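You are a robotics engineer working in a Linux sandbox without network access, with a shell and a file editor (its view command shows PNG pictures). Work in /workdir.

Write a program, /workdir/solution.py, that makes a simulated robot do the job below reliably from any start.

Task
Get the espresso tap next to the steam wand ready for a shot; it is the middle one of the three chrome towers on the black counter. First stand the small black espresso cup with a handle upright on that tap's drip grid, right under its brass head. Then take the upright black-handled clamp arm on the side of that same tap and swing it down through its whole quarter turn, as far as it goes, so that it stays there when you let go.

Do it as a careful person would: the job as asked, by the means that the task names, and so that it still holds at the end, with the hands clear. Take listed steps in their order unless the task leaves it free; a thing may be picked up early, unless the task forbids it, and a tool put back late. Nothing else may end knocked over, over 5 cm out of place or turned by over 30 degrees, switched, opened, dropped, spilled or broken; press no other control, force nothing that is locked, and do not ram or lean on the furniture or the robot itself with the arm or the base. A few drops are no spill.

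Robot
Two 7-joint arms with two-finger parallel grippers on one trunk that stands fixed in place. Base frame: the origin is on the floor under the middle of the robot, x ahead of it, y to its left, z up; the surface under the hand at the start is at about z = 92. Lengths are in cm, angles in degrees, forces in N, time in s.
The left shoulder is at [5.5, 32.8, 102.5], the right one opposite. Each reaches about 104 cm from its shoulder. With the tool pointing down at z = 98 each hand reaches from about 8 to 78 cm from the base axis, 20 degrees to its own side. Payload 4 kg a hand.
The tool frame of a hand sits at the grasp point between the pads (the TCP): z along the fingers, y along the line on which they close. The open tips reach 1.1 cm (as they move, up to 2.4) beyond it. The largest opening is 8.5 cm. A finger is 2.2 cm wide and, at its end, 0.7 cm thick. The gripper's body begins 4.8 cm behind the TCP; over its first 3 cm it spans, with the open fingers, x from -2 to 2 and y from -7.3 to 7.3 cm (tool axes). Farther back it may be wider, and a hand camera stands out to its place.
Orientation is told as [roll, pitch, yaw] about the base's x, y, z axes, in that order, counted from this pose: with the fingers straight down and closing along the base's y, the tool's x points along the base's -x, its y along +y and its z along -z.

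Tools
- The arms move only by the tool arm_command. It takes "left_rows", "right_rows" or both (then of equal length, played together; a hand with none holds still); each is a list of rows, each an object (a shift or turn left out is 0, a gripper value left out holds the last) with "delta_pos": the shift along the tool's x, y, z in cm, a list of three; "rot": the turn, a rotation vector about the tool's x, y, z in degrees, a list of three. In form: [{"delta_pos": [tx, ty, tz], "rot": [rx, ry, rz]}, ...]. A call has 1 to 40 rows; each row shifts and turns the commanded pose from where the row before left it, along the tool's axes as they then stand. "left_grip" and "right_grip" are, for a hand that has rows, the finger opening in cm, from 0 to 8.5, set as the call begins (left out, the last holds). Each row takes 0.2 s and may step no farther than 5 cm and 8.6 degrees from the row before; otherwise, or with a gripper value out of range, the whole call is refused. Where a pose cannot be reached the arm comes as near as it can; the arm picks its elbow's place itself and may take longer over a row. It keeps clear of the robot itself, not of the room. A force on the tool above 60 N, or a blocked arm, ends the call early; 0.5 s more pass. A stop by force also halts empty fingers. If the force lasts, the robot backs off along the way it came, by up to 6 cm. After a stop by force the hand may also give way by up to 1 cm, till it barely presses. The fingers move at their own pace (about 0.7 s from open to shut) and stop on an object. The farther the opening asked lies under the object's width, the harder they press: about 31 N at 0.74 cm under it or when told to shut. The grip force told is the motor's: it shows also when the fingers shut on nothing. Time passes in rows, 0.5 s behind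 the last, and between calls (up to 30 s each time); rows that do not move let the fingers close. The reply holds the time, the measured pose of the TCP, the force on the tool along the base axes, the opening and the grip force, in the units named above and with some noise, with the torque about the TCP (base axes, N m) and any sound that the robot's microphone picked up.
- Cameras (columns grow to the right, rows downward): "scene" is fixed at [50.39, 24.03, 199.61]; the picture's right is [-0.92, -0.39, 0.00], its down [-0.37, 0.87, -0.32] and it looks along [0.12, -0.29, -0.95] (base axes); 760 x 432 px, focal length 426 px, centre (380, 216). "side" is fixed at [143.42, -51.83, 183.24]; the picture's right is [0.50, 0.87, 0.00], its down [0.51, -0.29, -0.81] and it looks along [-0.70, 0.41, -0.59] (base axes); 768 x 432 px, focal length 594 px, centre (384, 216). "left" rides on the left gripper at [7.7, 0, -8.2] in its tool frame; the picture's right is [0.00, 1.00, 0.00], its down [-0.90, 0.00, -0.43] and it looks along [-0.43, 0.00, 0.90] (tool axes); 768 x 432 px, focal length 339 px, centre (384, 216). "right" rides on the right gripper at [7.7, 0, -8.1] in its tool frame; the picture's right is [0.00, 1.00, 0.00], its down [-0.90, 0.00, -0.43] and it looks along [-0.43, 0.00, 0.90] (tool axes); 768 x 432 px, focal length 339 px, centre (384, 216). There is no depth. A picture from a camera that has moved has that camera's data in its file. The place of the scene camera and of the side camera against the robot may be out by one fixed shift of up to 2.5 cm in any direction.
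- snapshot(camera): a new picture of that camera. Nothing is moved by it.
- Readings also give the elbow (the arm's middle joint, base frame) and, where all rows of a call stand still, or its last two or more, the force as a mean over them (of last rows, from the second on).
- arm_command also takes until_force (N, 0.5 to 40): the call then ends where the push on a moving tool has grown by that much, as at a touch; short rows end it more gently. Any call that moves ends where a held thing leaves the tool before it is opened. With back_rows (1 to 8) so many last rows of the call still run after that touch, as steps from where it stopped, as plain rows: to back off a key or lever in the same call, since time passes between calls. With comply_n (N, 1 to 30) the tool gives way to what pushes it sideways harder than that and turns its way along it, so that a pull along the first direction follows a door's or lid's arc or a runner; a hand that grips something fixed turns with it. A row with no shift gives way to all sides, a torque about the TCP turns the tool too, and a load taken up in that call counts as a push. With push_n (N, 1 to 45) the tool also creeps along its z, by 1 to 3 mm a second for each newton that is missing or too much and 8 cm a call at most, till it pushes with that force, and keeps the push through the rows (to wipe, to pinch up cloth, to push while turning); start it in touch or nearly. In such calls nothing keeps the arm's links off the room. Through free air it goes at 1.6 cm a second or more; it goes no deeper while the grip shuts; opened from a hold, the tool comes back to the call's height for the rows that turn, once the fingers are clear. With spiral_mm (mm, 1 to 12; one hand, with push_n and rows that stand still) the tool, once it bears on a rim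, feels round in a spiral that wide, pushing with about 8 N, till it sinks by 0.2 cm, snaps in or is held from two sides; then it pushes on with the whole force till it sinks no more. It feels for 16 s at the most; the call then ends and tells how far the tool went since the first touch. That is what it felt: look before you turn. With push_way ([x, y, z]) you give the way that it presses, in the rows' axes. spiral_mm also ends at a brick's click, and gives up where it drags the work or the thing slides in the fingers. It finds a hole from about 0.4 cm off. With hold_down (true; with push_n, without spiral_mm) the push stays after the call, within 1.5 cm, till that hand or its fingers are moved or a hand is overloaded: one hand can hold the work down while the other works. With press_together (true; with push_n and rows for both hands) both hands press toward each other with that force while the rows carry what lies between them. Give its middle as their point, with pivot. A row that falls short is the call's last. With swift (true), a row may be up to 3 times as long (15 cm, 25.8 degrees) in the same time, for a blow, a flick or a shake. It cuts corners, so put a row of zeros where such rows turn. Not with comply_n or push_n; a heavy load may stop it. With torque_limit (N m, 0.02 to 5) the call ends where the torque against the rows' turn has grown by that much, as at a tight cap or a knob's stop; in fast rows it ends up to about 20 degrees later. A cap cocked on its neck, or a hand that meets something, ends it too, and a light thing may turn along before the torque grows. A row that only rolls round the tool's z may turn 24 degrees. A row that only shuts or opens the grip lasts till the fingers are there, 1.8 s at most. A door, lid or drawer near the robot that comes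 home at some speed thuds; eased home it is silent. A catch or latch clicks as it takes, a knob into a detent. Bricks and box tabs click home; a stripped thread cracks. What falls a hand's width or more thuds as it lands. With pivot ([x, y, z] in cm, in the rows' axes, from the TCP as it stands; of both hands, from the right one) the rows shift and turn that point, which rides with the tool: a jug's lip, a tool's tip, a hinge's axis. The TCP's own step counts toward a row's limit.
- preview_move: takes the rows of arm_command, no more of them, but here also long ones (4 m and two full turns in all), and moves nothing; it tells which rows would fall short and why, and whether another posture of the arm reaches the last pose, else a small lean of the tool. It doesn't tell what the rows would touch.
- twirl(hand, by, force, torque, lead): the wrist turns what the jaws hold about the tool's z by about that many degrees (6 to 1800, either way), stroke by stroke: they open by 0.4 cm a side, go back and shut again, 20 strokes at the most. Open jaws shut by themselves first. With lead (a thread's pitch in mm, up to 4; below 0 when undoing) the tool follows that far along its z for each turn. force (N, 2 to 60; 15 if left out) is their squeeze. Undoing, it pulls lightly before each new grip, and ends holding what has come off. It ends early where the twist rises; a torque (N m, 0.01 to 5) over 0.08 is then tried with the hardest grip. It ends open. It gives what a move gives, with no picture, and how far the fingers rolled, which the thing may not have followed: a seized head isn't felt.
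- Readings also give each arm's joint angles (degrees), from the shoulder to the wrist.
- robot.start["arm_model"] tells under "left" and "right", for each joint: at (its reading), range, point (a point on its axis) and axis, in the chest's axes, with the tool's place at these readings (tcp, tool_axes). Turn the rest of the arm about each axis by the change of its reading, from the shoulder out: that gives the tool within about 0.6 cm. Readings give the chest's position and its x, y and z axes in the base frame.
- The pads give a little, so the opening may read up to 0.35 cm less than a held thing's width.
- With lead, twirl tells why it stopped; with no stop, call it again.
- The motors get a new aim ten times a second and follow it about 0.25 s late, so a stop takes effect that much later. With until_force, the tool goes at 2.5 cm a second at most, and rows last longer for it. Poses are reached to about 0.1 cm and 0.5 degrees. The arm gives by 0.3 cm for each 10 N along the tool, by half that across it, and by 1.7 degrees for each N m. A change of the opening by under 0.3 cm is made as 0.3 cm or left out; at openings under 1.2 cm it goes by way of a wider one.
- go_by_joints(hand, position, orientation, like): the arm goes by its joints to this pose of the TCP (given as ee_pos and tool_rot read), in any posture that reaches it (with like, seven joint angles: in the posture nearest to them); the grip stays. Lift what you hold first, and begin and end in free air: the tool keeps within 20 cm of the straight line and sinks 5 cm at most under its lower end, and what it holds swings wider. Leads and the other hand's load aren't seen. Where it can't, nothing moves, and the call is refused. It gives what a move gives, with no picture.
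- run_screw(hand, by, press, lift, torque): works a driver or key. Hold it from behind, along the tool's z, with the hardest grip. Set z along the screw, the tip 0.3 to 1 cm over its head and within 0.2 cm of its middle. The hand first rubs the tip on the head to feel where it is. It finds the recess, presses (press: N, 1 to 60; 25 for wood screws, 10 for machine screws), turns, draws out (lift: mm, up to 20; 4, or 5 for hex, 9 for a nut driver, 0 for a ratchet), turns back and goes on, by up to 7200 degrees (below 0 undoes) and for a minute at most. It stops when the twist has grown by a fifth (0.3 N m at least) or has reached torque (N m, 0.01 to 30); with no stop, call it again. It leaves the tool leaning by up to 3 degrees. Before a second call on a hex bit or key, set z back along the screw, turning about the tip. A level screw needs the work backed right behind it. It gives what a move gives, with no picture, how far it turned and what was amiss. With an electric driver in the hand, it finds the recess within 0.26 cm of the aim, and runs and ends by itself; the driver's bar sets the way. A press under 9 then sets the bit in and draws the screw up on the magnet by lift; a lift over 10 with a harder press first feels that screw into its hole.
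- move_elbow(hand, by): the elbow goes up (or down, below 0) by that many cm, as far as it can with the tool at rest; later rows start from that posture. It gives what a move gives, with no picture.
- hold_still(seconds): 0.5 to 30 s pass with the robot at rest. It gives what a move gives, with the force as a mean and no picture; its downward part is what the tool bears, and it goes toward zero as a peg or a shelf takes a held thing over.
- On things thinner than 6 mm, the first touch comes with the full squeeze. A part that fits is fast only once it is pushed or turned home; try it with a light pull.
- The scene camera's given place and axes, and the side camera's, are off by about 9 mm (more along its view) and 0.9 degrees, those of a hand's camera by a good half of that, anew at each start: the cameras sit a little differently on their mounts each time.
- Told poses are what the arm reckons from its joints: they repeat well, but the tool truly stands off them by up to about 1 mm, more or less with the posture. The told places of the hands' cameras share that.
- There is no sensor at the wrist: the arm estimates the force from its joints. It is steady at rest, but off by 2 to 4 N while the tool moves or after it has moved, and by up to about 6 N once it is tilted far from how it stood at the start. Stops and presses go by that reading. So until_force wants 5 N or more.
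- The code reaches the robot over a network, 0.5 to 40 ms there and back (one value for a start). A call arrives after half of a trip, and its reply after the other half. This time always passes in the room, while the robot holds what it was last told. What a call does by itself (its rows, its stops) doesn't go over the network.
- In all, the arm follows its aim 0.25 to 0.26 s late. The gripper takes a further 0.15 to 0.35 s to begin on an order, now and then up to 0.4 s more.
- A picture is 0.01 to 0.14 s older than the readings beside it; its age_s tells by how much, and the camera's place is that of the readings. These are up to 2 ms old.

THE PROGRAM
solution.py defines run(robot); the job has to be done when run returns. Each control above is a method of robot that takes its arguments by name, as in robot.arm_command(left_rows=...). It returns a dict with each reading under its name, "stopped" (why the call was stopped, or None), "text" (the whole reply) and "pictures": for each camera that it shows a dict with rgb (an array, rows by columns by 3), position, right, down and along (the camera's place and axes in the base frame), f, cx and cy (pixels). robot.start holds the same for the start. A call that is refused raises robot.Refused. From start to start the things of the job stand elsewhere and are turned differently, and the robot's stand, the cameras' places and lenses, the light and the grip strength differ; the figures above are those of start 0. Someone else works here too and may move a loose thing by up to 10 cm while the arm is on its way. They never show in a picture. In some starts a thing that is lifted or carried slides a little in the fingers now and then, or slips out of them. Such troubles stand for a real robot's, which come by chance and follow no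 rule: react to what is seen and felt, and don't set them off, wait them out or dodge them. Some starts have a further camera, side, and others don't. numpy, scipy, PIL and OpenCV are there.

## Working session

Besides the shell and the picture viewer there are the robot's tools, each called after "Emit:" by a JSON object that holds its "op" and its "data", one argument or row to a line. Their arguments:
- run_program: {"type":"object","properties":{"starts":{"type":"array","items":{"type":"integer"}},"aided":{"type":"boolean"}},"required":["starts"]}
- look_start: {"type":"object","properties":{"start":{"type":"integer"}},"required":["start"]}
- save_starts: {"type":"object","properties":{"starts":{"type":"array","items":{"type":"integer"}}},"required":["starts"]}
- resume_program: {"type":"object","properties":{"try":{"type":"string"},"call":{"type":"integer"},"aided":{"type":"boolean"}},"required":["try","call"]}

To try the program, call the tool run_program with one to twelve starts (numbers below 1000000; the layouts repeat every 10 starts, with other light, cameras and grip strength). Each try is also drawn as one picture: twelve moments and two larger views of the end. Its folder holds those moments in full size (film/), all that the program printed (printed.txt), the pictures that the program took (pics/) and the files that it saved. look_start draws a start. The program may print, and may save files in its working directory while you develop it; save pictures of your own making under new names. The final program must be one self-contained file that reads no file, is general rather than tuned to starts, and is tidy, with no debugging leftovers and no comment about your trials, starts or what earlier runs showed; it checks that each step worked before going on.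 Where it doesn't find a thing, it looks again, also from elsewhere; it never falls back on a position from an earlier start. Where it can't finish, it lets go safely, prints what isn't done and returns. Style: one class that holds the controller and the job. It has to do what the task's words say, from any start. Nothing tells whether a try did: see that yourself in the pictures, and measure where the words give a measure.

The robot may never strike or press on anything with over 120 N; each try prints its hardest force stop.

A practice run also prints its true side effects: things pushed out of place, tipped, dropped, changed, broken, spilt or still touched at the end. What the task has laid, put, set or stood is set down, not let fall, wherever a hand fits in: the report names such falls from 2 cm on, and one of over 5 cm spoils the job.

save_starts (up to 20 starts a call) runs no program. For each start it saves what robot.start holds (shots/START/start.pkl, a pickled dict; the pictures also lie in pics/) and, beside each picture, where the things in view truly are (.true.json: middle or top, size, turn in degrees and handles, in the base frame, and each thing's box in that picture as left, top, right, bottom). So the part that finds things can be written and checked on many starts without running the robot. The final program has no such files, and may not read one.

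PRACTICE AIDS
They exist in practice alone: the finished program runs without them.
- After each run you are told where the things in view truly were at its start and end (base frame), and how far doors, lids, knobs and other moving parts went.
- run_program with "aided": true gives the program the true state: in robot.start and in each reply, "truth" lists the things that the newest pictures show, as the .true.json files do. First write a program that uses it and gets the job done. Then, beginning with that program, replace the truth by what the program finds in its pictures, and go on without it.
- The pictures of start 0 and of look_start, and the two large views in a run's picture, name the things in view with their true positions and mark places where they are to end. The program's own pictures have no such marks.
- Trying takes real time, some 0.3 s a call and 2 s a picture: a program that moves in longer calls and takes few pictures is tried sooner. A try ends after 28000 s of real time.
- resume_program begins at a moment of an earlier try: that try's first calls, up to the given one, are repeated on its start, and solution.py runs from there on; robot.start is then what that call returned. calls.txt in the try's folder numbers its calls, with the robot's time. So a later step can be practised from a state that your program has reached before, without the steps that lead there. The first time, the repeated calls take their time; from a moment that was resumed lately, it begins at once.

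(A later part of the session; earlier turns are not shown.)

Emit:
{"op": "run_program", "data": {
  "starts": [46,47,48,49,50,51,52,53,54,55]
}}

```text
start 46: the program ran to its end; ended at 183 s after 119 calls; force stops 0; side effects: none; picture: runs/018_start46/film.png
truly, at the start (base frame, cm): espresso cup middle [67.9, 60.4, 95.1], turned 115.0 degrees; right espresso tap drip tray top [73.0, 31.5, 92.3], turned -90.0 degrees; right espresso tap clamp lever middle [74.6, 25.3, 119.4], turned to 0.0 degrees (shut 0.0, open 85.0); steam wand cloth middle [60.5, -31.6, 92.5], its own corners [[67.6, -23.8, 92.3], [67.2, -24.0, 92.9], [67.1, -39.1, 92.8], [67.4, -38.9, 92.3]], 57% lying open; milk jug middle [61.5, -12.8, 97.0], turned -140.0 degrees; saucer middle [76.0, -21.0, 95.5], turned 101.0 degrees; saucer middle [76.0, -21.0, 94.9], turned 65.0 degrees; saucer middle [76.0, -21.0, 94.2], turned 92.0 degrees
truly, at the end (base frame, cm): espresso cup middle [72.6, 32.1, 95.1], turned 108.0 degrees; right espresso tap drip tray top [73.0, 31.5, 92.3], turned -90.0 degrees; right espresso tap clamp lever middle [71.1, 25.3, 117.4], turned to 85.0 degrees (shut 0.0, open 85.0); portafilter middle [66.8, 31.5, 106.1], turned -90.0 degrees; right espresso tap shower head middle [73.0, 31.5, 110.7], slid to 2.72 (shut 0.0, open 2.7); right espresso tap volume dial middle [67.2, 43.5, 93.9], turned to 60.0 degrees (shut 0.0, open 120.0); right espresso tap paddle middle [69.1, 31.5, 122.1], turned to 0.0 degrees (shut 0.0, open 50.0); steam tower stop at dial middle [67.2, 0.0, 93.9], turned to 60.0 degrees (shut 0.0, open 120.0); steam wand middle [73.0, 12.0, 120.5], slid to 0.0 (shut 0.0, open 9.8); top bar tool drawer middle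 [48.5, 16.0, 73.9], slid to 0.0 (shut 0.0, open 40.6); steam wand cloth middle [60.5, -31.6, 92.5], its own corners [[67.6, -23.8, 92.3], [67.2, -24.0, 92.9], [67.1, -39.1, 92.8], [67.4, -38.9, 92.3]], 57% lying open; milk jug middle [61.5, -12.8, 97.0], turned -140.0 degrees; steam tower valve middle [86.6, 10.0, 121.0], turned to 0.0 degrees (shut 0.0, open 45.0); left espresso tap clamp lever middle [74.6, 57.3, 119.4], turned to 0.0 degrees (shut 0.0, open 85.0); saucer middle [76.0, -21.0, 95.5], turned 101.0 degrees; saucer middle [76.0, -21.0, 94.9], turned 65.0 degrees
truly, parts that move: right espresso tap clamp lever turns from 0 (shut) to 85 (open) degrees: 0 at the start, 0 to 85 on the way, 85 at the end; left espresso tap paddle turns from 0 (shut) to 50 (open) degrees: 0 at the start, 0 to 0 on the way, 0 at the end; left espresso tap volume dial turns from 0 (shut) to 120 (open) degrees: 60 at the start, 60 to 60 on the way, 60 at the end; left espresso tap shower head slides from 0 (shut) to 27 (open) mm: 0 at the start, 0 to 0 on the way, 0 at the end; left espresso tap clamp lever turns from 0 (shut) to 85 (open) degrees: 0 at the start, 0 to 0 on the way, 0 at the end; knock drawer slides from 0 (shut) to 312 (open) mm: 0 at the start, 0 to 0 on the way, 0 at the end; right espresso tap volume dial turns from 0 (shut) to 120 (open) degrees: 60 at the start, 60 to 60 on the way, 60 at the end; right espresso tap paddle turns from 0 (shut) to 50 (open) degrees: 0 at the start, 0 to 0 on the way, 0 at the end
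Done: the cup stands under the head and the clamp arm is down.

start 47: the program ran to its end; ended at 173 s after 126 calls; force stops 0; side effects: none; picture: runs/018_start47/film.png
truly, at the start (base frame, cm): espresso cup middle [75.1, 63.8, 95.1], turned 97.0 degrees; right espresso tap drip tray top [73.0, 31.5, 92.3], turned -90.0 degrees; right espresso tap clamp lever middle [74.6, 25.3, 119.4], turned to 0.0 degrees (shut 0.0, open 85.0); steam wand cloth middle [60.5, -31.6, 92.5], its own corners [[67.6, -23.8, 92.3], [67.2, -24.0, 92.9], [67.1, -39.1, 92.8], [67.4, -38.9, 92.3]], 57% lying open; portafilter middle [33.9, 85.0, 93.6], turned -90.0 degrees; milk jug middle [61.5, -12.8, 97.0], turned -140.0 degrees; hand tamper middle [52.1, 85.5, 96.5], turned 90.0 degrees; espresso grinder double dose key middle [45.6, 98.5, 111.5], slid to -0.0 (shut 0.0, open 0.4); saucer middle [76.0, -21.0, 95.5], turned 101.0 degrees; saucer middle [76.0, -21.0, 94.9], turned 65.0 degrees; saucer middle [76.0, -21.0, 94.2], turned 92.0 degrees
truly, at the end (base frame, cm): espresso cup middle [73.0, 32.6, 95.1], turned 90.0 degrees; right espresso tap drip tray top [73.0, 31.5, 92.3], turned -90.0 degrees; right espresso tap clamp lever middle [71.1, 25.3, 117.4], turned to 85.0 degrees (shut 0.0, open 85.0); portafilter middle [66.8, 31.5, 106.1], turned -90.0 degrees; right espresso tap shower head middle [73.0, 31.5, 110.7], slid to 2.72 (shut 0.0, open 2.7); right espresso tap volume dial middle [67.2, 43.5, 93.9], turned to 60.0 degrees (shut 0.0, open 120.0); right espresso tap paddle middle [69.1, 31.5, 122.1], turned to 0.0 degrees (shut 0.0, open 50.0); steam tower stop at dial middle [67.2, 0.0, 93.9], turned to 60.0 degrees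 (shut 0.0, open 120.0); steam wand middle [73.0, 12.0, 120.5], slid to 0.0 (shut 0.0, open 9.8); top bar tool drawer middle [48.5, 16.0, 73.9], slid to 0.0 (shut 0.0, open 40.6); steam wand cloth middle [60.5, -31.6, 92.5], its own corners [[67.6, -23.8, 92.3], [67.2, -24.0, 92.9], [67.1, -39.1, 92.8], [67.4, -38.9, 92.3]], 57% lying open; milk jug middle [61.5, -12.8, 97.0], turned -140.0 degrees; steam tower valve middle [86.6, 10.0, 121.0], turned to 0.0 degrees (shut 0.0, open 45.0); left espresso tap clamp lever middle [74.6, 57.3, 119.4], turned to 0.0 degrees (shut 0.0, open 85.0); saucer middle [76.0, -21.0, 95.5], turned 101.0 degrees; saucer middle [76.0, -21.0, 94.9], turned 65.0 degrees
truly, parts that move: right espresso tap clamp lever turns from 0 (shut) to 85 (open) degrees: 0 at the start, 0 to 85 on the way, 85 at the end; espresso grinder double dose key slides from 0 (shut) to 4 (open) mm: -0 at the start, -0 to -0 on the way, -0 at the end; espresso grinder hopper gate slides from 0 (shut) to 30 (open) mm: 0 at the start, 0 to 0 on the way, 0 at the end; left espresso tap paddle turns from 0 (shut) to 50 (open) degrees: 0 at the start, 0 to 0 on the way, 0 at the end; left espresso tap shower head slides from 0 (shut) to 27 (open) mm: 0 at the start, 0 to 0 on the way, 0 at the end; left espresso tap clamp lever turns from 0 (shut) to 85 (open) degrees: 0 at the start, 0 to 0 on the way, 0 at the end; knock drawer slides from 0 (shut) to 312 (open) mm: 0 at the start, 0 to 0 on the way, 0 at the end; right espresso tap volume dial turns from 0 (shut) to 120 (open) degrees: 60 at the start, 60 to 60 on the way, 60 at the end
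Done: the cup stands under the head and the clamp arm is down.

start 48: the program ran to its end; ended at 156 s after 108 calls; force stops 0; side effects: none; picture: runs/018_start48/film.png
truly, at the start (base frame, cm): espresso cup middle [73.5, 59.5, 95.1], turned -8.0 degrees; right espresso tap drip tray top [78.0, 26.5, 92.3], turned -90.0 degrees; right espresso tap clamp lever middle [79.6, 20.3, 119.4], turned to 0.0 degrees (shut 0.0, open 85.0); steam wand cloth middle [65.5, -36.6, 92.5], its own corners [[72.6, -28.8, 92.3], [72.2, -29.0, 92.9], [72.1, -44.1, 92.8], [72.4, -43.9, 92.3]], 57% lying open; portafilter middle [42.2, 80.0, 93.6], turned -90.0 degrees; milk jug middle [66.5, -17.8, 97.0], turned -140.0 degrees; espresso grinder double dose key middle [50.6, 93.5, 111.5], slid to -0.0 (shut 0.0, open 0.4)
truly, at the end (base frame, cm): espresso cup middle [78.9, 26.7, 95.1], turned 12.0 degrees; right espresso tap drip tray top [78.0, 26.5, 92.3], turned -90.0 degrees; right espresso tap clamp lever middle [76.1, 20.3, 117.4], turned to 85.0 degrees (shut 0.0, open 85.0); portafilter middle [71.8, 26.5, 106.1], turned -90.0 degrees; right espresso tap shower head middle [78.0, 26.5, 110.7], slid to 2.72 (shut 0.0, open 2.7); right espresso tap volume dial middle [72.2, 38.5, 93.9], turned to 60.0 degrees (shut 0.0, open 120.0); right espresso tap paddle middle [74.1, 26.5, 122.1], turned to 0.0 degrees (shut 0.0, open 50.0); steam tower stop at dial middle [72.2, -5.0, 93.9], turned to 60.0 degrees (shut 0.0, open 120.0); steam wand middle [78.0, 7.0, 120.5], slid to 0.0 (shut 0.0, open 9.8); top bar tool drawer middle [53.5, 11.0, 73.9], slid to 0.0 (shut 0.0, open 40.6); steam wand cloth middle [65.5, -36.6, 92.5], its own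 corners [[72.6, -28.8, 92.3], [72.2, -29.0, 92.9], [72.1, -44.1, 92.8], [72.4, -43.9, 92.3]], 57% lying open; milk jug middle [66.5, -17.8, 97.0], turned -140.0 degrees; steam tower valve middle [91.6, 5.0, 121.0], turned to 0.0 degrees (shut 0.0, open 45.0); left espresso tap clamp lever middle [79.6, 52.3, 119.4], turned to 0.0 degrees (shut 0.0, open 85.0); left espresso tap shower head middle [78.0, 58.5, 113.4], slid to 0.0 (shut 0.0, open 2.7)
truly, parts that move: right espresso tap clamp lever turns from 0 (shut) to 85 (open) degrees: 0 at the start, 0 to 85 on the way, 85 at the end; espresso grinder double dose key slides from 0 (shut) to 4 (open) mm: -0 at the start, -0 to -0 on the way, -0 at the end; espresso grinder single dose key slides from 0 (shut) to 4 (open) mm: -0 at the start, -0 to -0 on the way, -0 at the end; left espresso tap paddle turns from 0 (shut) to 50 (open) degrees: 0 at the start, 0 to 0 on the way, 0 at the end; left espresso tap volume dial turns from 0 (shut) to 120 (open) degrees: 60 at the start, 60 to 60 on the way, 60 at the end; left espresso tap shower head slides from 0 (shut) to 27 (open) mm: 0 at the start, 0 to 0 on the way, 0 at the end; left espresso tap clamp lever turns from 0 (shut) to 85 (open) degrees: 0 at the start, 0 to 0 on the way, 0 at the end; knock drawer slides from 0 (shut) to 312 (open) mm: 0 at the start, 0 to 0 on the way, 0 at the end
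Done: the cup stands under the head and the clamp arm is down.

start 49: the program ran to its end; ended at 162 s after 110 calls; force stops 0; side effects: none; picture: runs/018_start49/film.png
truly, at the start (base frame, cm): espresso cup middle [73.0, -3.6, 95.1], turned 48.0 degrees; right espresso tap drip tray top [73.0, -38.5, 92.3], turned -90.0 degrees; right espresso tap clamp lever middle [74.6, -44.7, 119.4], turned to 0.0 degrees (shut 0.0, open 85.0); espresso grinder single dose key middle [45.6, 35.5, 111.5], slid to -0.0 (shut 0.0, open 0.4); espresso grinder double dose key middle [45.6, 28.5, 111.5], slid to -0.0 (shut 0.0, open 0.4); espresso grinder hopper gate middle [54.1, 32.0, 124.0], slid to 0.0 (shut 0.0, open 3.0); portafilter middle [52.8, 18.7, 93.6], turned -90.0 degrees; right espresso tap paddle middle [69.1, -38.5, 122.1], turned to 0.0 degrees (shut 0.0, open 50.0); portafilter middle [66.8, -38.5, 106.1], turned -90.0 degrees; right espresso tap shower head middle [73.0, -38.5, 113.4], slid to 0.0 (shut 0.0, open 2.7); right espresso tap volume dial middle [67.2, -26.5, 93.9], turned to 60.0 degrees (shut 0.0, open 120.0); knock drawer middle [43.8, 24.4, 78.2], slid to 0.0 (shut 0.0, open 31.2); hand tamper middle [71.0, 19.2, 96.5], turned 90.0 degrees; left espresso tap paddle middle [69.1, -6.5, 122.1], turned to 0.0 degrees (shut 0.0, open 50.0); left espresso tap clamp lever middle [74.6, -12.7, 119.4], turned to 0.0 degrees (shut 0.0, open 85.0); steam wand middle [73.0, -58.0, 120.5], slid to 0.0 (shut 0.0, open 9.8)
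truly, at the end (base frame, cm): espresso cup middle [74.1, -38.6, 95.1], turned -4.0 degrees; right espresso tap drip tray top [73.0, -38.5, 92.3], turned -90.0 degrees; right espresso tap clamp lever middle [71.1, -44.7, 117.4], turned to 85.0 degrees (shut 0.0, open 85.0); espresso grinder single dose key middle [45.6, 35.5, 111.5], slid to -0.0 (shut 0.0, open 0.4); espresso grinder double dose key middle [45.6, 28.5, 111.5], slid to -0.0 (shut 0.0, open 0.4); portafilter middle [66.8, -38.5, 106.1], turned -90.0 degrees; espresso grinder hopper gate middle [54.1, 32.0, 124.0], slid to 0.0 (shut 0.0, open 3.0); right espresso tap shower head middle [73.0, -38.5, 110.7], slid to 2.72 (shut 0.0, open 2.7); right espresso tap volume dial middle [67.2, -26.5, 93.9], turned to 60.0 degrees (shut 0.0, open 120.0); right espresso tap paddle middle [69.1, -38.5, 122.1], turned to 0.0 degrees (shut 0.0, open 50.0); steam tower stop at dial middle [67.2, -70.0, 93.9], turned to 60.0 degrees (shut 0.0, open 120.0); steam wand middle [73.0, -58.0, 120.5], slid to 0.0 (shut 0.0, open 9.8); portafilter middle [52.8, 18.7, 93.6], turned -90.0 degrees; milk jug middle [61.5, -82.8, 97.0], turned -140.0 degrees; knock drawer middle [43.8, 24.4, 78.2], slid to 0.0 (shut 0.0, open 31.2); steam tower valve middle [86.6, -60.0, 121.0], turned to 0.0 degrees (shut 0.0, open 45.0)
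truly, parts that move: right espresso tap clamp lever turns from 0 (shut) to 85 (open) degrees: 0 at the start, 0 to 85 on the way, 85 at the end; espresso grinder single dose key slides from 0 (shut) to 4 (open) mm: -0 at the start, -0 to -0 on the way, -0 at the end; espresso grinder double dose key slides from 0 (shut) to 4 (open) mm: -0 at the start, -0 to -0 on the way, -0 at the end; espresso grinder hopper gate slides from 0 (shut) to 30 (open) mm: 0 at the start, 0 to 0 on the way, 0 at the end; right espresso tap paddle turns from 0 (shut) to 50 (open) degrees: 0 at the start, 0 to 0 on the way, 0 at the end; right espresso tap shower head slides from 0 (shut) to 27 (open) mm: 0 at the start, 0 to 27.2 on the way, 27.2 at the end; right espresso tap volume dial turns from 0 (shut) to 120 (open) degrees: 60 at the start, 60 to 60 on the way, 60 at the end; knock drawer slides from 0 (shut) to 312 (open) mm: 0 at the start, 0 to 0 on the way, 0 at the end
Done: the cup stands under the head and the clamp arm is down.

start 50: the program ran to its end; ended at 168 s after 116 calls; force stops 0; side effects: none; picture: runs/018_start50/film.png
truly, at the start (base frame, cm): espresso cup middle [73.1, 28.4, 95.1], turned -107.0 degrees; right espresso tap drip tray top [73.0, -8.5, 92.3], turned -90.0 degrees; right espresso tap clamp lever middle [74.6, -14.7, 119.4], turned to 0.0 degrees (shut 0.0, open 85.0); portafilter middle [46.2, 45.0, 93.6], turned -90.0 degrees; hand tamper middle [64.4, 45.5, 96.5], turned 90.0 degrees; left espresso tap paddle middle [69.1, 23.5, 122.1], turned to 0.0 degrees (shut 0.0, open 50.0); espresso grinder hopper gate middle [54.1, 62.0, 124.0], slid to 0.0 (shut 0.0, open 3.0); milk jug middle [61.5, -52.8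, 97.0], turned -140.0 degrees; left espresso tap volume dial middle [67.2, 35.5, 93.9], turned to 60.0 degrees (shut 0.0, open 120.0); steam tower stop at dial middle [67.2, -40.0, 93.9], turned to 60.0 degrees (shut 0.0, open 120.0); steam wand middle [73.0, -28.0, 120.5], slid to 0.0 (shut 0.0, open 9.8); left espresso tap shower head middle [73.0, 23.5, 113.4], slid to 0.0 (shut 0.0, open 2.7); left espresso tap clamp lever middle [74.6, 17.3, 119.4], turned to 0.0 degrees (shut 0.0, open 85.0); right espresso tap paddle middle [69.1, -8.5, 122.1], turned to 0.0 degrees (shut 0.0, open 50.0); portafilter middle [66.8, -8.5, 106.1], turned -90.0 degrees; right espresso tap shower head middle [73.0, -8.5, 113.4], slid to 0.0 (shut 0.0, open 2.7)
truly, at the end (base frame, cm): espresso cup middle [72.4, -9.4, 95.1], turned -113.0 degrees; right espresso tap drip tray top [73.0, -8.5, 92.3], turned -90.0 degrees; right espresso tap clamp lever middle [71.1, -14.7, 117.4], turned to 85.0 degrees (shut 0.0, open 85.0); portafilter middle [66.8, -8.5, 106.1], turned -90.0 degrees; right espresso tap shower head middle [73.0, -8.5, 110.7], slid to 2.72 (shut 0.0, open 2.7); right espresso tap paddle middle [69.1, -8.5, 122.1], turned to 0.0 degrees (shut 0.0, open 50.0); steam wand middle [73.0, -28.0, 120.5], slid to 0.0 (shut 0.0, open 9.8); portafilter middle [46.2, 45.0, 93.6], turned -90.0 degrees; right espresso tap volume dial middle [67.2, 3.5, 93.9], turned to 60.0 degrees (shut 0.0, open 120.0); steam tower stop at dial middle [67.2, -40.0, 93.9], turned to 60.0 degrees (shut 0.0, open 120.0); hand tamper middle [64.4, 45.5, 96.5], turned 90.0 degrees; left espresso tap paddle middle [69.1, 23.5, 122.1], turned to 0.0 degrees (shut 0.0, open 50.0); espresso grinder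 hopper gate middle [54.1, 62.0, 124.0], slid to 0.0 (shut 0.0, open 3.0); left espresso tap volume dial middle [67.2, 35.5, 93.9], turned to 60.0 degrees (shut 0.0, open 120.0); steam tower valve middle [86.6, -30.0, 121.0], turned to 0.0 degrees (shut 0.0, open 45.0); left espresso tap shower head middle [73.0, 23.5, 113.4], slid to 0.0 (shut 0.0, open 2.7)
truly, parts that move: right espresso tap clamp lever turns from 0 (shut) to 85 (open) degrees: 0 at the start, 0 to 85 on the way, 85 at the end; left espresso tap paddle turns from 0 (shut) to 50 (open) degrees: 0 at the start, 0 to 0 on the way, 0 at the end; espresso grinder hopper gate slides from 0 (shut) to 30 (open) mm: 0 at the start, 0 to 0 on the way, 0 at the end; left espresso tap volume dial turns from 0 (shut) to 120 (open) degrees: 60 at the start, 60 to 60 on the way, 60 at the end; steam tower stop at dial turns from 0 (shut) to 120 (open) degrees: 60 at the start, 60 to 60 on the way, 60 at the end; steam wand slides from 0 (shut) to 98 (open) mm: 0 at the start, 0 to 0 on the way, 0 at the end; left espresso tap shower head slides from 0 (shut) to 27 (open) mm: 0 at the start, 0 to 0 on the way, 0 at the end; left espresso tap clamp lever turns from 0 (shut) to 85 (open) degrees: 0 at the start, 0 to 0 on the way, 0 at the end
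Done: the cup stands under the head and the clamp arm is down.

start 51: the program ran to its end; ended at 160 s after 114 calls; force stops 0; side effects: none; picture: runs/018_start51/film.png
truly, at the start (base frame, cm): espresso cup middle [72.9, 58.7, 95.1], turned -142.0 degrees; right espresso tap drip tray top [73.0, 21.5, 92.3], turned -90.0 degrees; right espresso tap clamp lever middle [74.6, 15.3, 119.4], turned to 0.0 degrees (shut 0.0, open 85.0); steam wand cloth middle [60.5, -41.6, 92.5], its own corners [[67.6, -33.8, 92.3], [67.2, -34.0, 92.9], [67.1, -49.1, 92.8], [67.4, -48.9, 92.3]], 57% lying open; milk jug middle [61.5, -22.8, 97.0], turned -140.0 degrees; portafilter middle [41.5, 75.0, 93.6], turned -90.0 degrees; espresso grinder double dose key middle [45.6, 88.5, 111.5], slid to -0.0 (shut 0.0, open 0.4); espresso grinder single dose key middle [45.6, 95.5, 111.5], slid to -0.0 (shut 0.0, open 0.4); steam tower stop at dial middle [67.2, -10.0, 93.9], turned to 60.0 degrees (shut 0.0, open 120.0); saucer middle [76.0, -31.0, 95.5], turned 101.0 degrees; saucer middle [76.0, -31.0, 94.9], turned 65.0 degrees; saucer middle [76.0, -31.0, 94.2], turned 92.0 degrees; saucer middle [76.0, -31.0, 93.6], turned 111.0 degrees; hand tamper middle [59.7, 75.5, 96.5], turned 90.0 degrees; saucer middle [76.0, -31.0, 93.0], turned 67.0 degrees; espresso grinder hopper gate middle [54.1, 92.0, 124.0], slid to 0.0 (shut 0.0, open 3.0)
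truly, at the end (base frame, cm): espresso cup middle [71.8, 22.0, 95.1], turned 159.0 degrees; right espresso tap drip tray top [73.0, 21.5, 92.3], turned -90.0 degrees; right espresso tap clamp lever middle [71.1, 15.3, 117.4], turned to 85.0 degrees (shut 0.0, open 85.0); portafilter middle [66.8, 21.5, 106.1], turned -90.0 degrees; right espresso tap shower head middle [73.0, 21.5, 110.7], slid to 2.72 (shut 0.0, open 2.7); right espresso tap volume dial middle [67.2, 33.5, 93.9], turned to 60.0 degrees (shut 0.0, open 120.0); right espresso tap paddle middle [69.1, 21.5, 122.1], turned to 0.0 degrees (shut 0.0, open 50.0); steam tower stop at dial middle [67.2, -10.0, 93.9], turned to 60.0 degrees (shut 0.0, open 120.0); steam wand middle [73.0, 2.0, 120.5], slid to 0.0 (shut 0.0, open 9.8); top bar tool drawer middle [48.5, 6.0, 73.9], slid to 0.0 (shut 0.0, open 40.6); steam wand cloth middle [60.5, -41.6, 92.5], its own corners [[67.6, -33.8, 92.3], [67.2, -34.0, 92.9], [67.1, -49.1, 92.8], [67.4, -48.9, 92.3]], 57% lying open; milk jug middle [61.5, -22.8, 97.0], turned -140.0 degrees; steam tower valve middle [86.6, 0.0, 121.0], turned to 0.0 degrees (shut 0.0, open 45.0); left espresso tap clamp lever middle [74.6, 47.3, 119.4], turned to 0.0 degrees (shut 0.0, open 85.0); saucer middle [76.0, -31.0, 95.5], turned 101.0 degrees; saucer middle [76.0, -31.0, 94.9], turned 65.0 degrees
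truly, parts that move: right espresso tap clamp lever turns from 0 (shut) to 85 (open) degrees: 0 at the start, 0 to 85 on the way, 85 at the end; espresso grinder double dose key slides from 0 (shut) to 4 (open) mm: -0 at the start, -0 to -0 on the way, -0 at the end; espresso grinder single dose key slides from 0 (shut) to 4 (open) mm: -0 at the start, -0 to -0 on the way, -0 at the end; steam tower stop at dial turns from 0 (shut) to 120 (open) degrees: 60 at the start, 60 to 60 on the way, 60 at the end; espresso grinder hopper gate slides from 0 (shut) to 30 (open) mm: 0 at the start, 0 to 0 on the way, 0 at the end; left espresso tap paddle turns from 0 (shut) to 50 (open) degrees: 0 at the start, 0 to 0 on the way, 0 at the end; left espresso tap volume dial turns from 0 (shut) to 120 (open) degrees: 60 at the start, 60 to 60 on the way, 60 at the end; knock drawer slides from 0 (shut) to 312 (open) mm: 0 at the start, 0 to 0 on the way, 0 at the end
Done: the cup stands under the head and the clamp arm is down.

start 52: the program ran to its end; ended at 162 s after 118 calls; force stops 0; side effects: none; picture: runs/018_start52/film.png
truly, at the start (base frame, cm): espresso cup middle [77.7, 10.8, 95.1], turned 27.0 degrees; right espresso tap drip tray top [78.0, -23.5, 92.3], turned -90.0 degrees; right espresso tap clamp lever middle [79.6, -29.7, 119.4], turned to 0.0 degrees (shut 0.0, open 85.0); espresso grinder double dose key middle [50.6, 43.5, 111.5], slid to -0.0 (shut 0.0, open 0.4); portafilter middle [40.6, 30.0, 93.6], turned -90.0 degrees; hand tamper middle [58.8, 30.5, 96.5], turned 90.0 degrees; espresso grinder hopper gate middle [59.1, 47.0, 124.0], slid to 0.0 (shut 0.0, open 3.0); knock drawer middle [48.8, 39.4, 78.2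], slid to 0.0 (shut 0.0, open 31.2); right espresso tap paddle middle [74.1, -23.5, 122.1], turned to 0.0 degrees (shut 0.0, open 50.0); portafilter middle [71.8, -23.5, 106.1], turned -90.0 degrees; left espresso tap volume dial middle [72.2, 20.5, 93.9], turned to 60.0 degrees (shut 0.0, open 120.0); right espresso tap shower head middle [78.0, -23.5, 113.4], slid to 0.0 (shut 0.0, open 2.7); steam wand middle [78.0, -43.0, 120.5], slid to 0.0 (shut 0.0, open 9.8); top bar tool drawer middle [53.5, -39.0, 73.9], slid to 0.0 (shut 0.0, open 40.6)
truly, at the end (base frame, cm): espresso cup middle [79.0, -23.0, 95.1], turned 35.0 degrees; right espresso tap drip tray top [78.0, -23.5, 92.3], turned -90.0 degrees; right espresso tap clamp lever middle [76.1, -29.7, 117.4], turned to 85.0 degrees (shut 0.0, open 85.0); espresso grinder double dose key middle [50.6, 43.5, 111.5], slid to -0.0 (shut 0.0, open 0.4); portafilter middle [71.8, -23.5, 106.1], turned -90.0 degrees; right espresso tap shower head middle [78.0, -23.5, 110.7], slid to 2.72 (shut 0.0, open 2.7); portafilter middle [40.6, 30.0, 93.6], turned -90.0 degrees; right espresso tap volume dial middle [72.2, -11.5, 93.9], turned to 60.0 degrees (shut 0.0, open 120.0); right espresso tap paddle middle [74.1, -23.5, 122.1], turned to 0.0 degrees (shut 0.0, open 50.0); steam tower stop at dial middle [72.2, -55.0, 93.9], turned to 60.0 degrees (shut 0.0, open 120.0); steam wand middle [78.0, -43.0, 120.5], slid to 0.0 (shut 0.0, open 9.8); hand tamper middle [58.8, 30.5, 96.5], turned 90.0 degrees; espresso grinder hopper gate middle [59.1, 47.0, 124.0], slid to 0.0 (shut 0.0, open 3.0); top bar tool drawer middle [53.5, -39.0, 73.9], slid to 0.0 (shut 0.0, open 40.6); milk jug middle [66.5, -67.8, 97.0],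 turned -140.0 degrees; knock drawer middle [48.8, 39.4, 78.2], slid to 0.0 (shut 0.0, open 31.2)
truly, parts that move: right espresso tap clamp lever turns from 0 (shut) to 85 (open) degrees: 0 at the start, 0 to 85 on the way, 85 at the end; espresso grinder double dose key slides from 0 (shut) to 4 (open) mm: -0 at the start, -0 to -0 on the way, -0 at the end; espresso grinder hopper gate slides from 0 (shut) to 30 (open) mm: 0 at the start, 0 to 0 on the way, 0 at the end; knock drawer slides from 0 (shut) to 312 (open) mm: 0 at the start, 0 to 0 on the way, 0 at the end; right espresso tap paddle turns from 0 (shut) to 50 (open) degrees: 0 at the start, 0 to 0 on the way, 0 at the end; left espresso tap volume dial turns from 0 (shut) to 120 (open) degrees: 60 at the start, 60 to 60 on the way, 60 at the end; right espresso tap shower head slides from 0 (shut) to 27 (open) mm: 0 at the start, 0 to 27.2 on the way, 27.2 at the end; steam wand slides from 0 (shut) to 98 (open) mm: 0 at the start, 0 to 0 on the way, 0 at the end
Done: the cup stands under the head and the clamp arm is down.

start 53: the program ran to its end; ended at 155 s after 112 calls; force stops 0; side effects: none; picture: runs/018_start53/film.png
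truly, at the start (base frame, cm): espresso cup middle [74.2, 43.8, 95.1], turned 74.0 degrees; right espresso tap drip tray top [78.0, 6.5, 92.3], turned -90.0 degrees; right espresso tap clamp lever middle [79.6, 0.3, 119.4], turned to 0.0 degrees (shut 0.0, open 85.0); milk jug middle [66.5, -37.8, 97.0], turned -140.0 degrees; left espresso tap paddle middle [74.1, 38.5, 122.1], turned to 0.0 degrees (shut 0.0, open 50.0); steam tower stop at dial middle [72.2, -25.0, 93.9], turned to 60.0 degrees (shut 0.0, open 120.0); left espresso tap shower head middle [78.0, 38.5, 113.4], slid to 0.0 (shut 0.0, open 2.7); steam wand cloth middle [65.5, -56.6, 92.5], its own corners [[72.6, -48.8, 92.3], [72.2, -49.0, 92.9], [72.1, -64.1, 92.8], [72.4, -63.9, 92.3]], 57% lying open; espresso grinder double dose key middle [50.6, 73.5, 111.5], slid to -0.0 (shut 0.0, open 0.4); right espresso tap volume dial middle [72.2, 18.5, 93.9], turned to 60.0 degrees (shut 0.0, open 120.0); left espresso tap clamp lever middle [79.6, 32.3, 119.4], turned to 0.0 degrees (shut 0.0, open 85.0); left espresso tap volume dial middle [72.2, 50.5, 93.9], turned to 60.0 degrees (shut 0.0, open 120.0)
truly, at the end (base frame, cm): espresso cup middle [78.5, 7.3, 95.1], turned 69.0 degrees; right espresso tap drip tray top [78.0, 6.5, 92.3], turned -90.0 degrees; right espresso tap clamp lever middle [76.1, 0.3, 117.4], turned to 85.0 degrees (shut 0.0, open 85.0); portafilter middle [71.8, 6.5, 106.1], turned -90.0 degrees; right espresso tap shower head middle [78.0, 6.5, 110.7], slid to 2.72 (shut 0.0, open 2.7); right espresso tap volume dial middle [72.2, 18.5, 93.9], turned to 60.0 degrees (shut 0.0, open 120.0); right espresso tap paddle middle [74.1, 6.5, 122.1], turned to 0.0 degrees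 (shut 0.0, open 50.0); steam tower stop at dial middle [72.2, -25.0, 93.9], turned to 60.0 degrees (shut 0.0, open 120.0); steam wand middle [78.0, -13.0, 120.5], slid to 0.0 (shut 0.0, open 9.8); top bar tool drawer middle [53.5, -9.0, 73.9], slid to 0.0 (shut 0.0, open 40.6); milk jug middle [66.5, -37.8, 97.0], turned -140.0 degrees; left espresso tap paddle middle [74.1, 38.5, 122.1], turned to 0.0 degrees (shut 0.0, open 50.0); steam tower valve middle [91.6, -15.0, 121.0], turned to 0.0 degrees (shut 0.0, open 45.0); left espresso tap shower head middle [78.0, 38.5, 113.4], slid to 0.0 (shut 0.0, open 2.7); espresso grinder double dose key middle [50.6, 73.5, 111.5], slid to -0.0 (shut 0.0, open 0.4); left espresso tap clamp lever middle [79.6, 32.3, 119.4], turned to 0.0 degrees (shut 0.0, open 85.0)
truly, parts that move: right espresso tap clamp lever turns from 0 (shut) to 85 (open) degrees: 0 at the start, 0 to 85 on the way, 85 at the end; left espresso tap paddle turns from 0 (shut) to 50 (open) degrees: 0 at the start, 0 to 0 on the way, 0 at the end; steam tower stop at dial turns from 0 (shut) to 120 (open) degrees: 60 at the start, 60 to 60 on the way, 60 at the end; left espresso tap shower head slides from 0 (shut) to 27 (open) mm: 0 at the start, 0 to 0 on the way, 0 at the end; espresso grinder double dose key slides from 0 (shut) to 4 (open) mm: -0 at the start, -0 to -0 on the way, -0 at the end; right espresso tap volume dial turns from 0 (shut) to 120 (open) degrees: 60 at the start, 60 to 60 on the way, 60 at the end; left espresso tap clamp lever turns from 0 (shut) to 85 (open) degrees: 0 at the start, 0 to 0 on the way, 0 at the end; left espresso tap volume dial turns from 0 (shut) to 120 (open) degrees: 60 at the start, 60 to 60 on the way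, 60 at the end
Done: the cup stands under the head and the clamp arm is down.

start 54: the program ran to its end; ended at 92 s after 52 calls; force stops 0; side effects: bar cup small tipped; picture: runs/018_start54/film.png
truly, at the start (base frame, cm): espresso cup middle [63.9, 11.8, 95.1], turned 173.0 degrees; right espresso tap drip tray top [68.0, -23.5, 92.3], turned -90.0 degrees; right espresso tap clamp lever middle [69.6, -29.7, 119.4], turned to 0.0 degrees (shut 0.0, open 85.0); espresso grinder double dose key middle [40.6, 43.5, 111.5], slid to -0.0 (shut 0.0, open 0.4); espresso grinder single dose key middle [40.6, 50.5, 111.5], slid to -0.0 (shut 0.0, open 0.4); espresso grinder hopper gate middle [49.1, 47.0, 124.0], slid to 0.0 (shut 0.0, open 3.0); portafilter middle [51.5, 30.0, 93.6], turned -90.0 degrees; right espresso tap paddle middle [64.1, -23.5, 122.1], turned to 0.0 degrees (shut 0.0, open 50.0); portafilter middle [61.8, -23.5, 106.1], turned -90.0 degrees; right espresso tap shower head middle [68.0, -23.5, 113.4], slid to 0.0 (shut 0.0, open 2.7); steam wand middle [68.0, -43.0, 120.5], slid to 0.0 (shut 0.0, open 9.8); left espresso tap volume dial middle [62.2, 20.5, 93.9], turned to 60.0 degrees (shut 0.0, open 120.0); hand tamper middle [69.7, 30.5, 96.5], turned 90.0 degrees; left espresso tap paddle middle [64.1, 8.5, 122.1], turned to 0.0 degrees (shut 0.0, open 50.0); steam tower stop at dial middle [62.2, -55.0, 93.9], turned to 60.0 degrees (shut 0.0, open 120.0); right espresso tap volume dial middle [62.2, -11.5, 93.9], turned to 60.0 degrees (shut 0.0, open 120.0)
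truly, at the end (base frame, cm): espresso cup middle [71.6, 16.3, 95.0], turned 161.0 degrees; right espresso tap drip tray top [68.0, -23.5, 92.3], turned -90.0 degrees; right espresso tap clamp lever middle [69.6, -29.7, 119.4], turned to 0.0 degrees (shut 0.0, open 85.0); espresso grinder double dose key middle [40.6, 43.5, 111.5], slid to -0.0 (shut 0.0, open 0.4); espresso grinder single dose key middle [40.6, 50.5, 111.5], slid to -0.0 (shut 0.0, open 0.4); espresso grinder hopper gate middle [49.1, 47.0, 124.0], slid to 0.0 (shut 0.0, open 3.0); left espresso tap paddle middle [64.1, 8.5, 122.1], turned to 0.0 degrees (shut 0.0, open 50.0); portafilter middle [51.5, 30.0, 93.6], turned -90.0 degrees; left espresso tap shower head middle [68.0, 8.5, 113.4], slid to 0.0 (shut 0.0, open 2.7); right espresso tap volume dial middle [62.2, -11.5, 93.9], turned to 60.0 degrees (shut 0.0, open 120.0); left espresso tap clamp lever middle [69.6, 2.3, 119.4], turned to 0.0 degrees (shut 0.0, open 85.0); left espresso tap volume dial middle [62.2, 20.5, 93.9], turned to 60.0 degrees (shut 0.0, open 120.0); right espresso tap paddle middle [64.1, -23.5, 122.1], turned to 0.0 degrees (shut 0.0, open 50.0); portafilter middle [61.8, -23.5, 106.1], turned -90.0 degrees; right espresso tap shower head middle [68.0, -23.5, 113.4], slid to 0.0 (shut 0.0, open 2.7); hand tamper middle [69.7, 30.5, 96.5], turned 90.0 degrees
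truly, parts that move: right espresso tap clamp lever turns from 0 (shut) to 85 (open) degrees: 0 at the start, 0 to 0 on the way, 0 at the end; espresso grinder double dose key slides from 0 (shut) to 4 (open) mm: -0 at the start, -0 to -0 on the way, -0 at the end; espresso grinder single dose key slides from 0 (shut) to 4 (open) mm: -0 at the start, -0 to -0 on the way, -0 at the end; espresso grinder hopper gate slides from 0 (shut) to 30 (open) mm: 0 at the start, 0 to 0 on the way, 0 at the end; right espresso tap paddle turns from 0 (shut) to 50 (open) degrees: 0 at the start, 0 to 0 on the way, 0 at the end; right espresso tap shower head slides from 0 (shut) to 27 (open) mm: 0 at the start, 0 to 0 on the way, 0 at the end; steam wand slides from 0 (shut) to 98 (open) mm: 0 at the start, 0 to 0 on the way, 0 at the end; left espresso tap volume dial turns from 0 (shut) to 120 (open) degrees: 60 at the start, 60 to 60 on the way, 60 at the end
Not done: standing the cup under the head; swinging the clamp arm down; making sure that the cup still stands there. Reason: the cup could not be brought under the head.

start 55: the program ran to its end; ended at 167 s after 114 calls; force stops 0; side effects: none; picture: runs/018_start55/film.png
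truly, at the start (base frame, cm): espresso cup middle [71.1, 79.2, 95.1], turned 4.0 degrees; right espresso tap drip tray top [68.0, 46.5, 92.3], turned -90.0 degrees; right espresso tap clamp lever middle [69.6, 40.3, 119.4], turned to 0.0 degrees (shut 0.0, open 85.0); steam wand cloth middle [55.5, -16.6, 92.5], its own corners [[62.6, -8.8, 92.3], [62.2, -9.0, 92.9], [62.1, -24.1, 92.8], [62.4, -23.9, 92.3]], 57% lying open
truly, at the end (base frame, cm): espresso cup middle [68.7, 45.6, 95.1], turned -50.0 degrees; right espresso tap drip tray top [68.0, 46.5, 92.3], turned -90.0 degrees; right espresso tap clamp lever middle [66.1, 40.3, 117.4], turned to 85.0 degrees (shut 0.0, open 85.0); portafilter middle [61.8, 46.5, 106.1], turned -90.0 degrees; right espresso tap shower head middle [68.0, 46.5, 110.7], slid to 2.72 (shut 0.0, open 2.7); right espresso tap paddle middle [64.1, 46.5, 122.1], turned to 0.0 degrees (shut 0.0, open 50.0); steam wand middle [68.0, 27.0, 120.5], slid to 0.0 (shut 0.0, open 9.8); steam tower stop at dial middle [62.2, 15.0, 93.9], turned to 60.0 degrees (shut 0.0, open 120.0); right espresso tap volume dial middle [62.2, 58.5, 93.9], turned to 60.0 degrees (shut 0.0, open 120.0); steam wand cloth middle [55.5, -16.6, 92.5], its own corners [[62.6, -8.8, 92.3], [62.2, -9.0, 92.9], [62.1, -24.1, 92.8], [62.4, -23.9, 92.3]], 57% lying open; top bar tool drawer middle [43.5, 31.0, 73.9], slid to 0.0 (shut 0.0, open 40.6); steam tower valve middle [81.6, 25.0, 121.0], turned to 0.0 degrees (shut 0.0, open 45.0); milk jug middle [56.5, 2.2, 97.0], turned -140.0 degrees; left espresso tap clamp lever middle [69.6, 72.3, 119.4], turned to 0.0 degrees (shut 0.0, open 85.0); glass middle [91.0, 18.0, 96.5], turned 90.0 degrees
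truly, parts that move: right espresso tap clamp lever turns from 0 (shut) to 85 (open) degrees: 0 at the start, 0 to 85 on the way, 85 at the end; espresso grinder double dose key slides from 0 (shut) to 4 (open) mm: -0 at the start, -0 to -0 on the way, -0 at the end; espresso grinder single dose key slides from 0 (shut) to 4 (open) mm: -0 at the start, -0 to -0 on the way, -0 at the end; knock drawer slides from 0 (shut) to 312 (open) mm: 0 at the start, 0 to 0 on the way, 0 at the end; left espresso tap volume dial turns from 0 (shut) to 120 (open) degrees: 60 at the start, 60 to 60 on the way, 60 at the end; left espresso tap paddle turns from 0 (shut) to 50 (open) degrees: 0 at the start, 0 to 0 on the way, 0 at the end; left espresso tap shower head slides from 0 (shut) to 27 (open) mm: 0 at the start, 0 to 0 on the way, 0 at the end; right espresso tap volume dial turns from 0 (shut) to 120 (open) degrees: 60 at the start, 60 to 60 on the way, 60 at the end
Done: the cup stands under the head and the clamp arm is down.
```

```bash
cd /workdir; ls; ls runs/018_start54; cat runs/018_start54/printed.txt; cat runs/018_start54/calls.txt | cut -c1-200; ls runs/018_start54/pics runs/018_start54/film; cmp solution.py bak/v2/solution.py && echo same
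```

```text
bak
cal.py
calpics.pkl
cf.py
cf2.py
core.py
core_old.py
corefull.py
cov.py
dev.py
ed.py
exp1.py
exp2.py
fl.py
hg.py
hv.py
job.py
lg.py
lib.py
lv.py
lv2.py
lv3.py
lv4.py
mk.sh
mont.py
pics
rest.py
rest_old.py
rg.py
rg2.py
runs
shots
sim.py
solution.py
start0
t1.py
t10.py
t2.py
t3.py
t4.py
t5.py
t6.py
t7.py
t8.py
t9.py
tail.py
v
wire.py
zoom.py
calls.txt
film
film.png
pics
printed.txt
solution.py
Not done: standing the cup under the head; swinging the clamp arm down; making sure that the cup still stands there. Reason: the cup could not be brought under the head.
1 3.3 s go_by_joints
2 6.2 s go_by_joints
3 9.2 s go_by_joints
4 12.1 s go_by_joints
5 13.1 s hold_still
6 13.1 s snapshot
7 18.0 s go_by_joints
8 20.4 s go_by_joints
9 22.9 s go_by_joints
10 25.1 s go_by_joints
11 27.4 s go_by_joints
12 29.6 s go_by_joints
13 31.0 s go_by_joints
14 32.1 s hold_still
15 32.1 s snapshot
16 35.0 s go_by_joints
17 37.2 s go_by_joints
18 39.5 s go_by_joints
19 41.9 s go_by_joints
20 44.1 s go_by_joints
21 46.4 s go_by_joints
22 47.5 s hold_still
23 47.5 s snapshot
24 50.3 s go_by_joints
25 52.6 s go_by_joints
26 53.7 s hold_still
27 53.7 s snapshot
28 55.8 s go_by_joints
29 56.8 s hold_still
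30 56.9 s snapshot
31 60.4 s arm_command
32 60.5 s snapshot
33 64.0 s arm_command
34 64.0 s snapshot
35 65.6 s go_by_joints
36 66.6 s hold_still
37 66.6 s snapshot
38 68.8 s go_by_joints
39 70.8 s go_by_joints
40 71.8 s hold_still
41 71.9 s snapshot
42 74.6 s go_by_joints
43 77.1 s go_by_joints
44 79.4 s go_by_joints
45 81.8 s go_by_joints
46 82.8 s hold_still
47 82.8 s snapshot
48 85.7 s go_by_joints
49 88.2 s go_by_joints
50 90.7 s go_by_joints
51 91.7 s hold_still
52 91.8 s snapshot
runs/018_start54/film:
00_0s.png
01_6s.png
02_18s.png
03_25s.png
04_31s.png
05_44s.png
06_50s.png
07_64s.png
08_71s.png
09_77s.png
10_88s.png
11_92s.png

runs/018_start54/pics:
000_left.json
000_left.png
000_right.json
000_right.png
000_scene.json
000_scene.png
000_side.json
000_side.png
008_right.json
008_right.png
020_right.json
020_right.png
030_right.json
030_right.png
035_right.json
035_right.png
039_right.json
039_right.png
041_right.json
041_right.png
044_right.json
044_right.png
047_right.json
047_right.png
052_right.json
052_right.png
060_right.json
060_right.png
066_right.json
066_right.png
same
```

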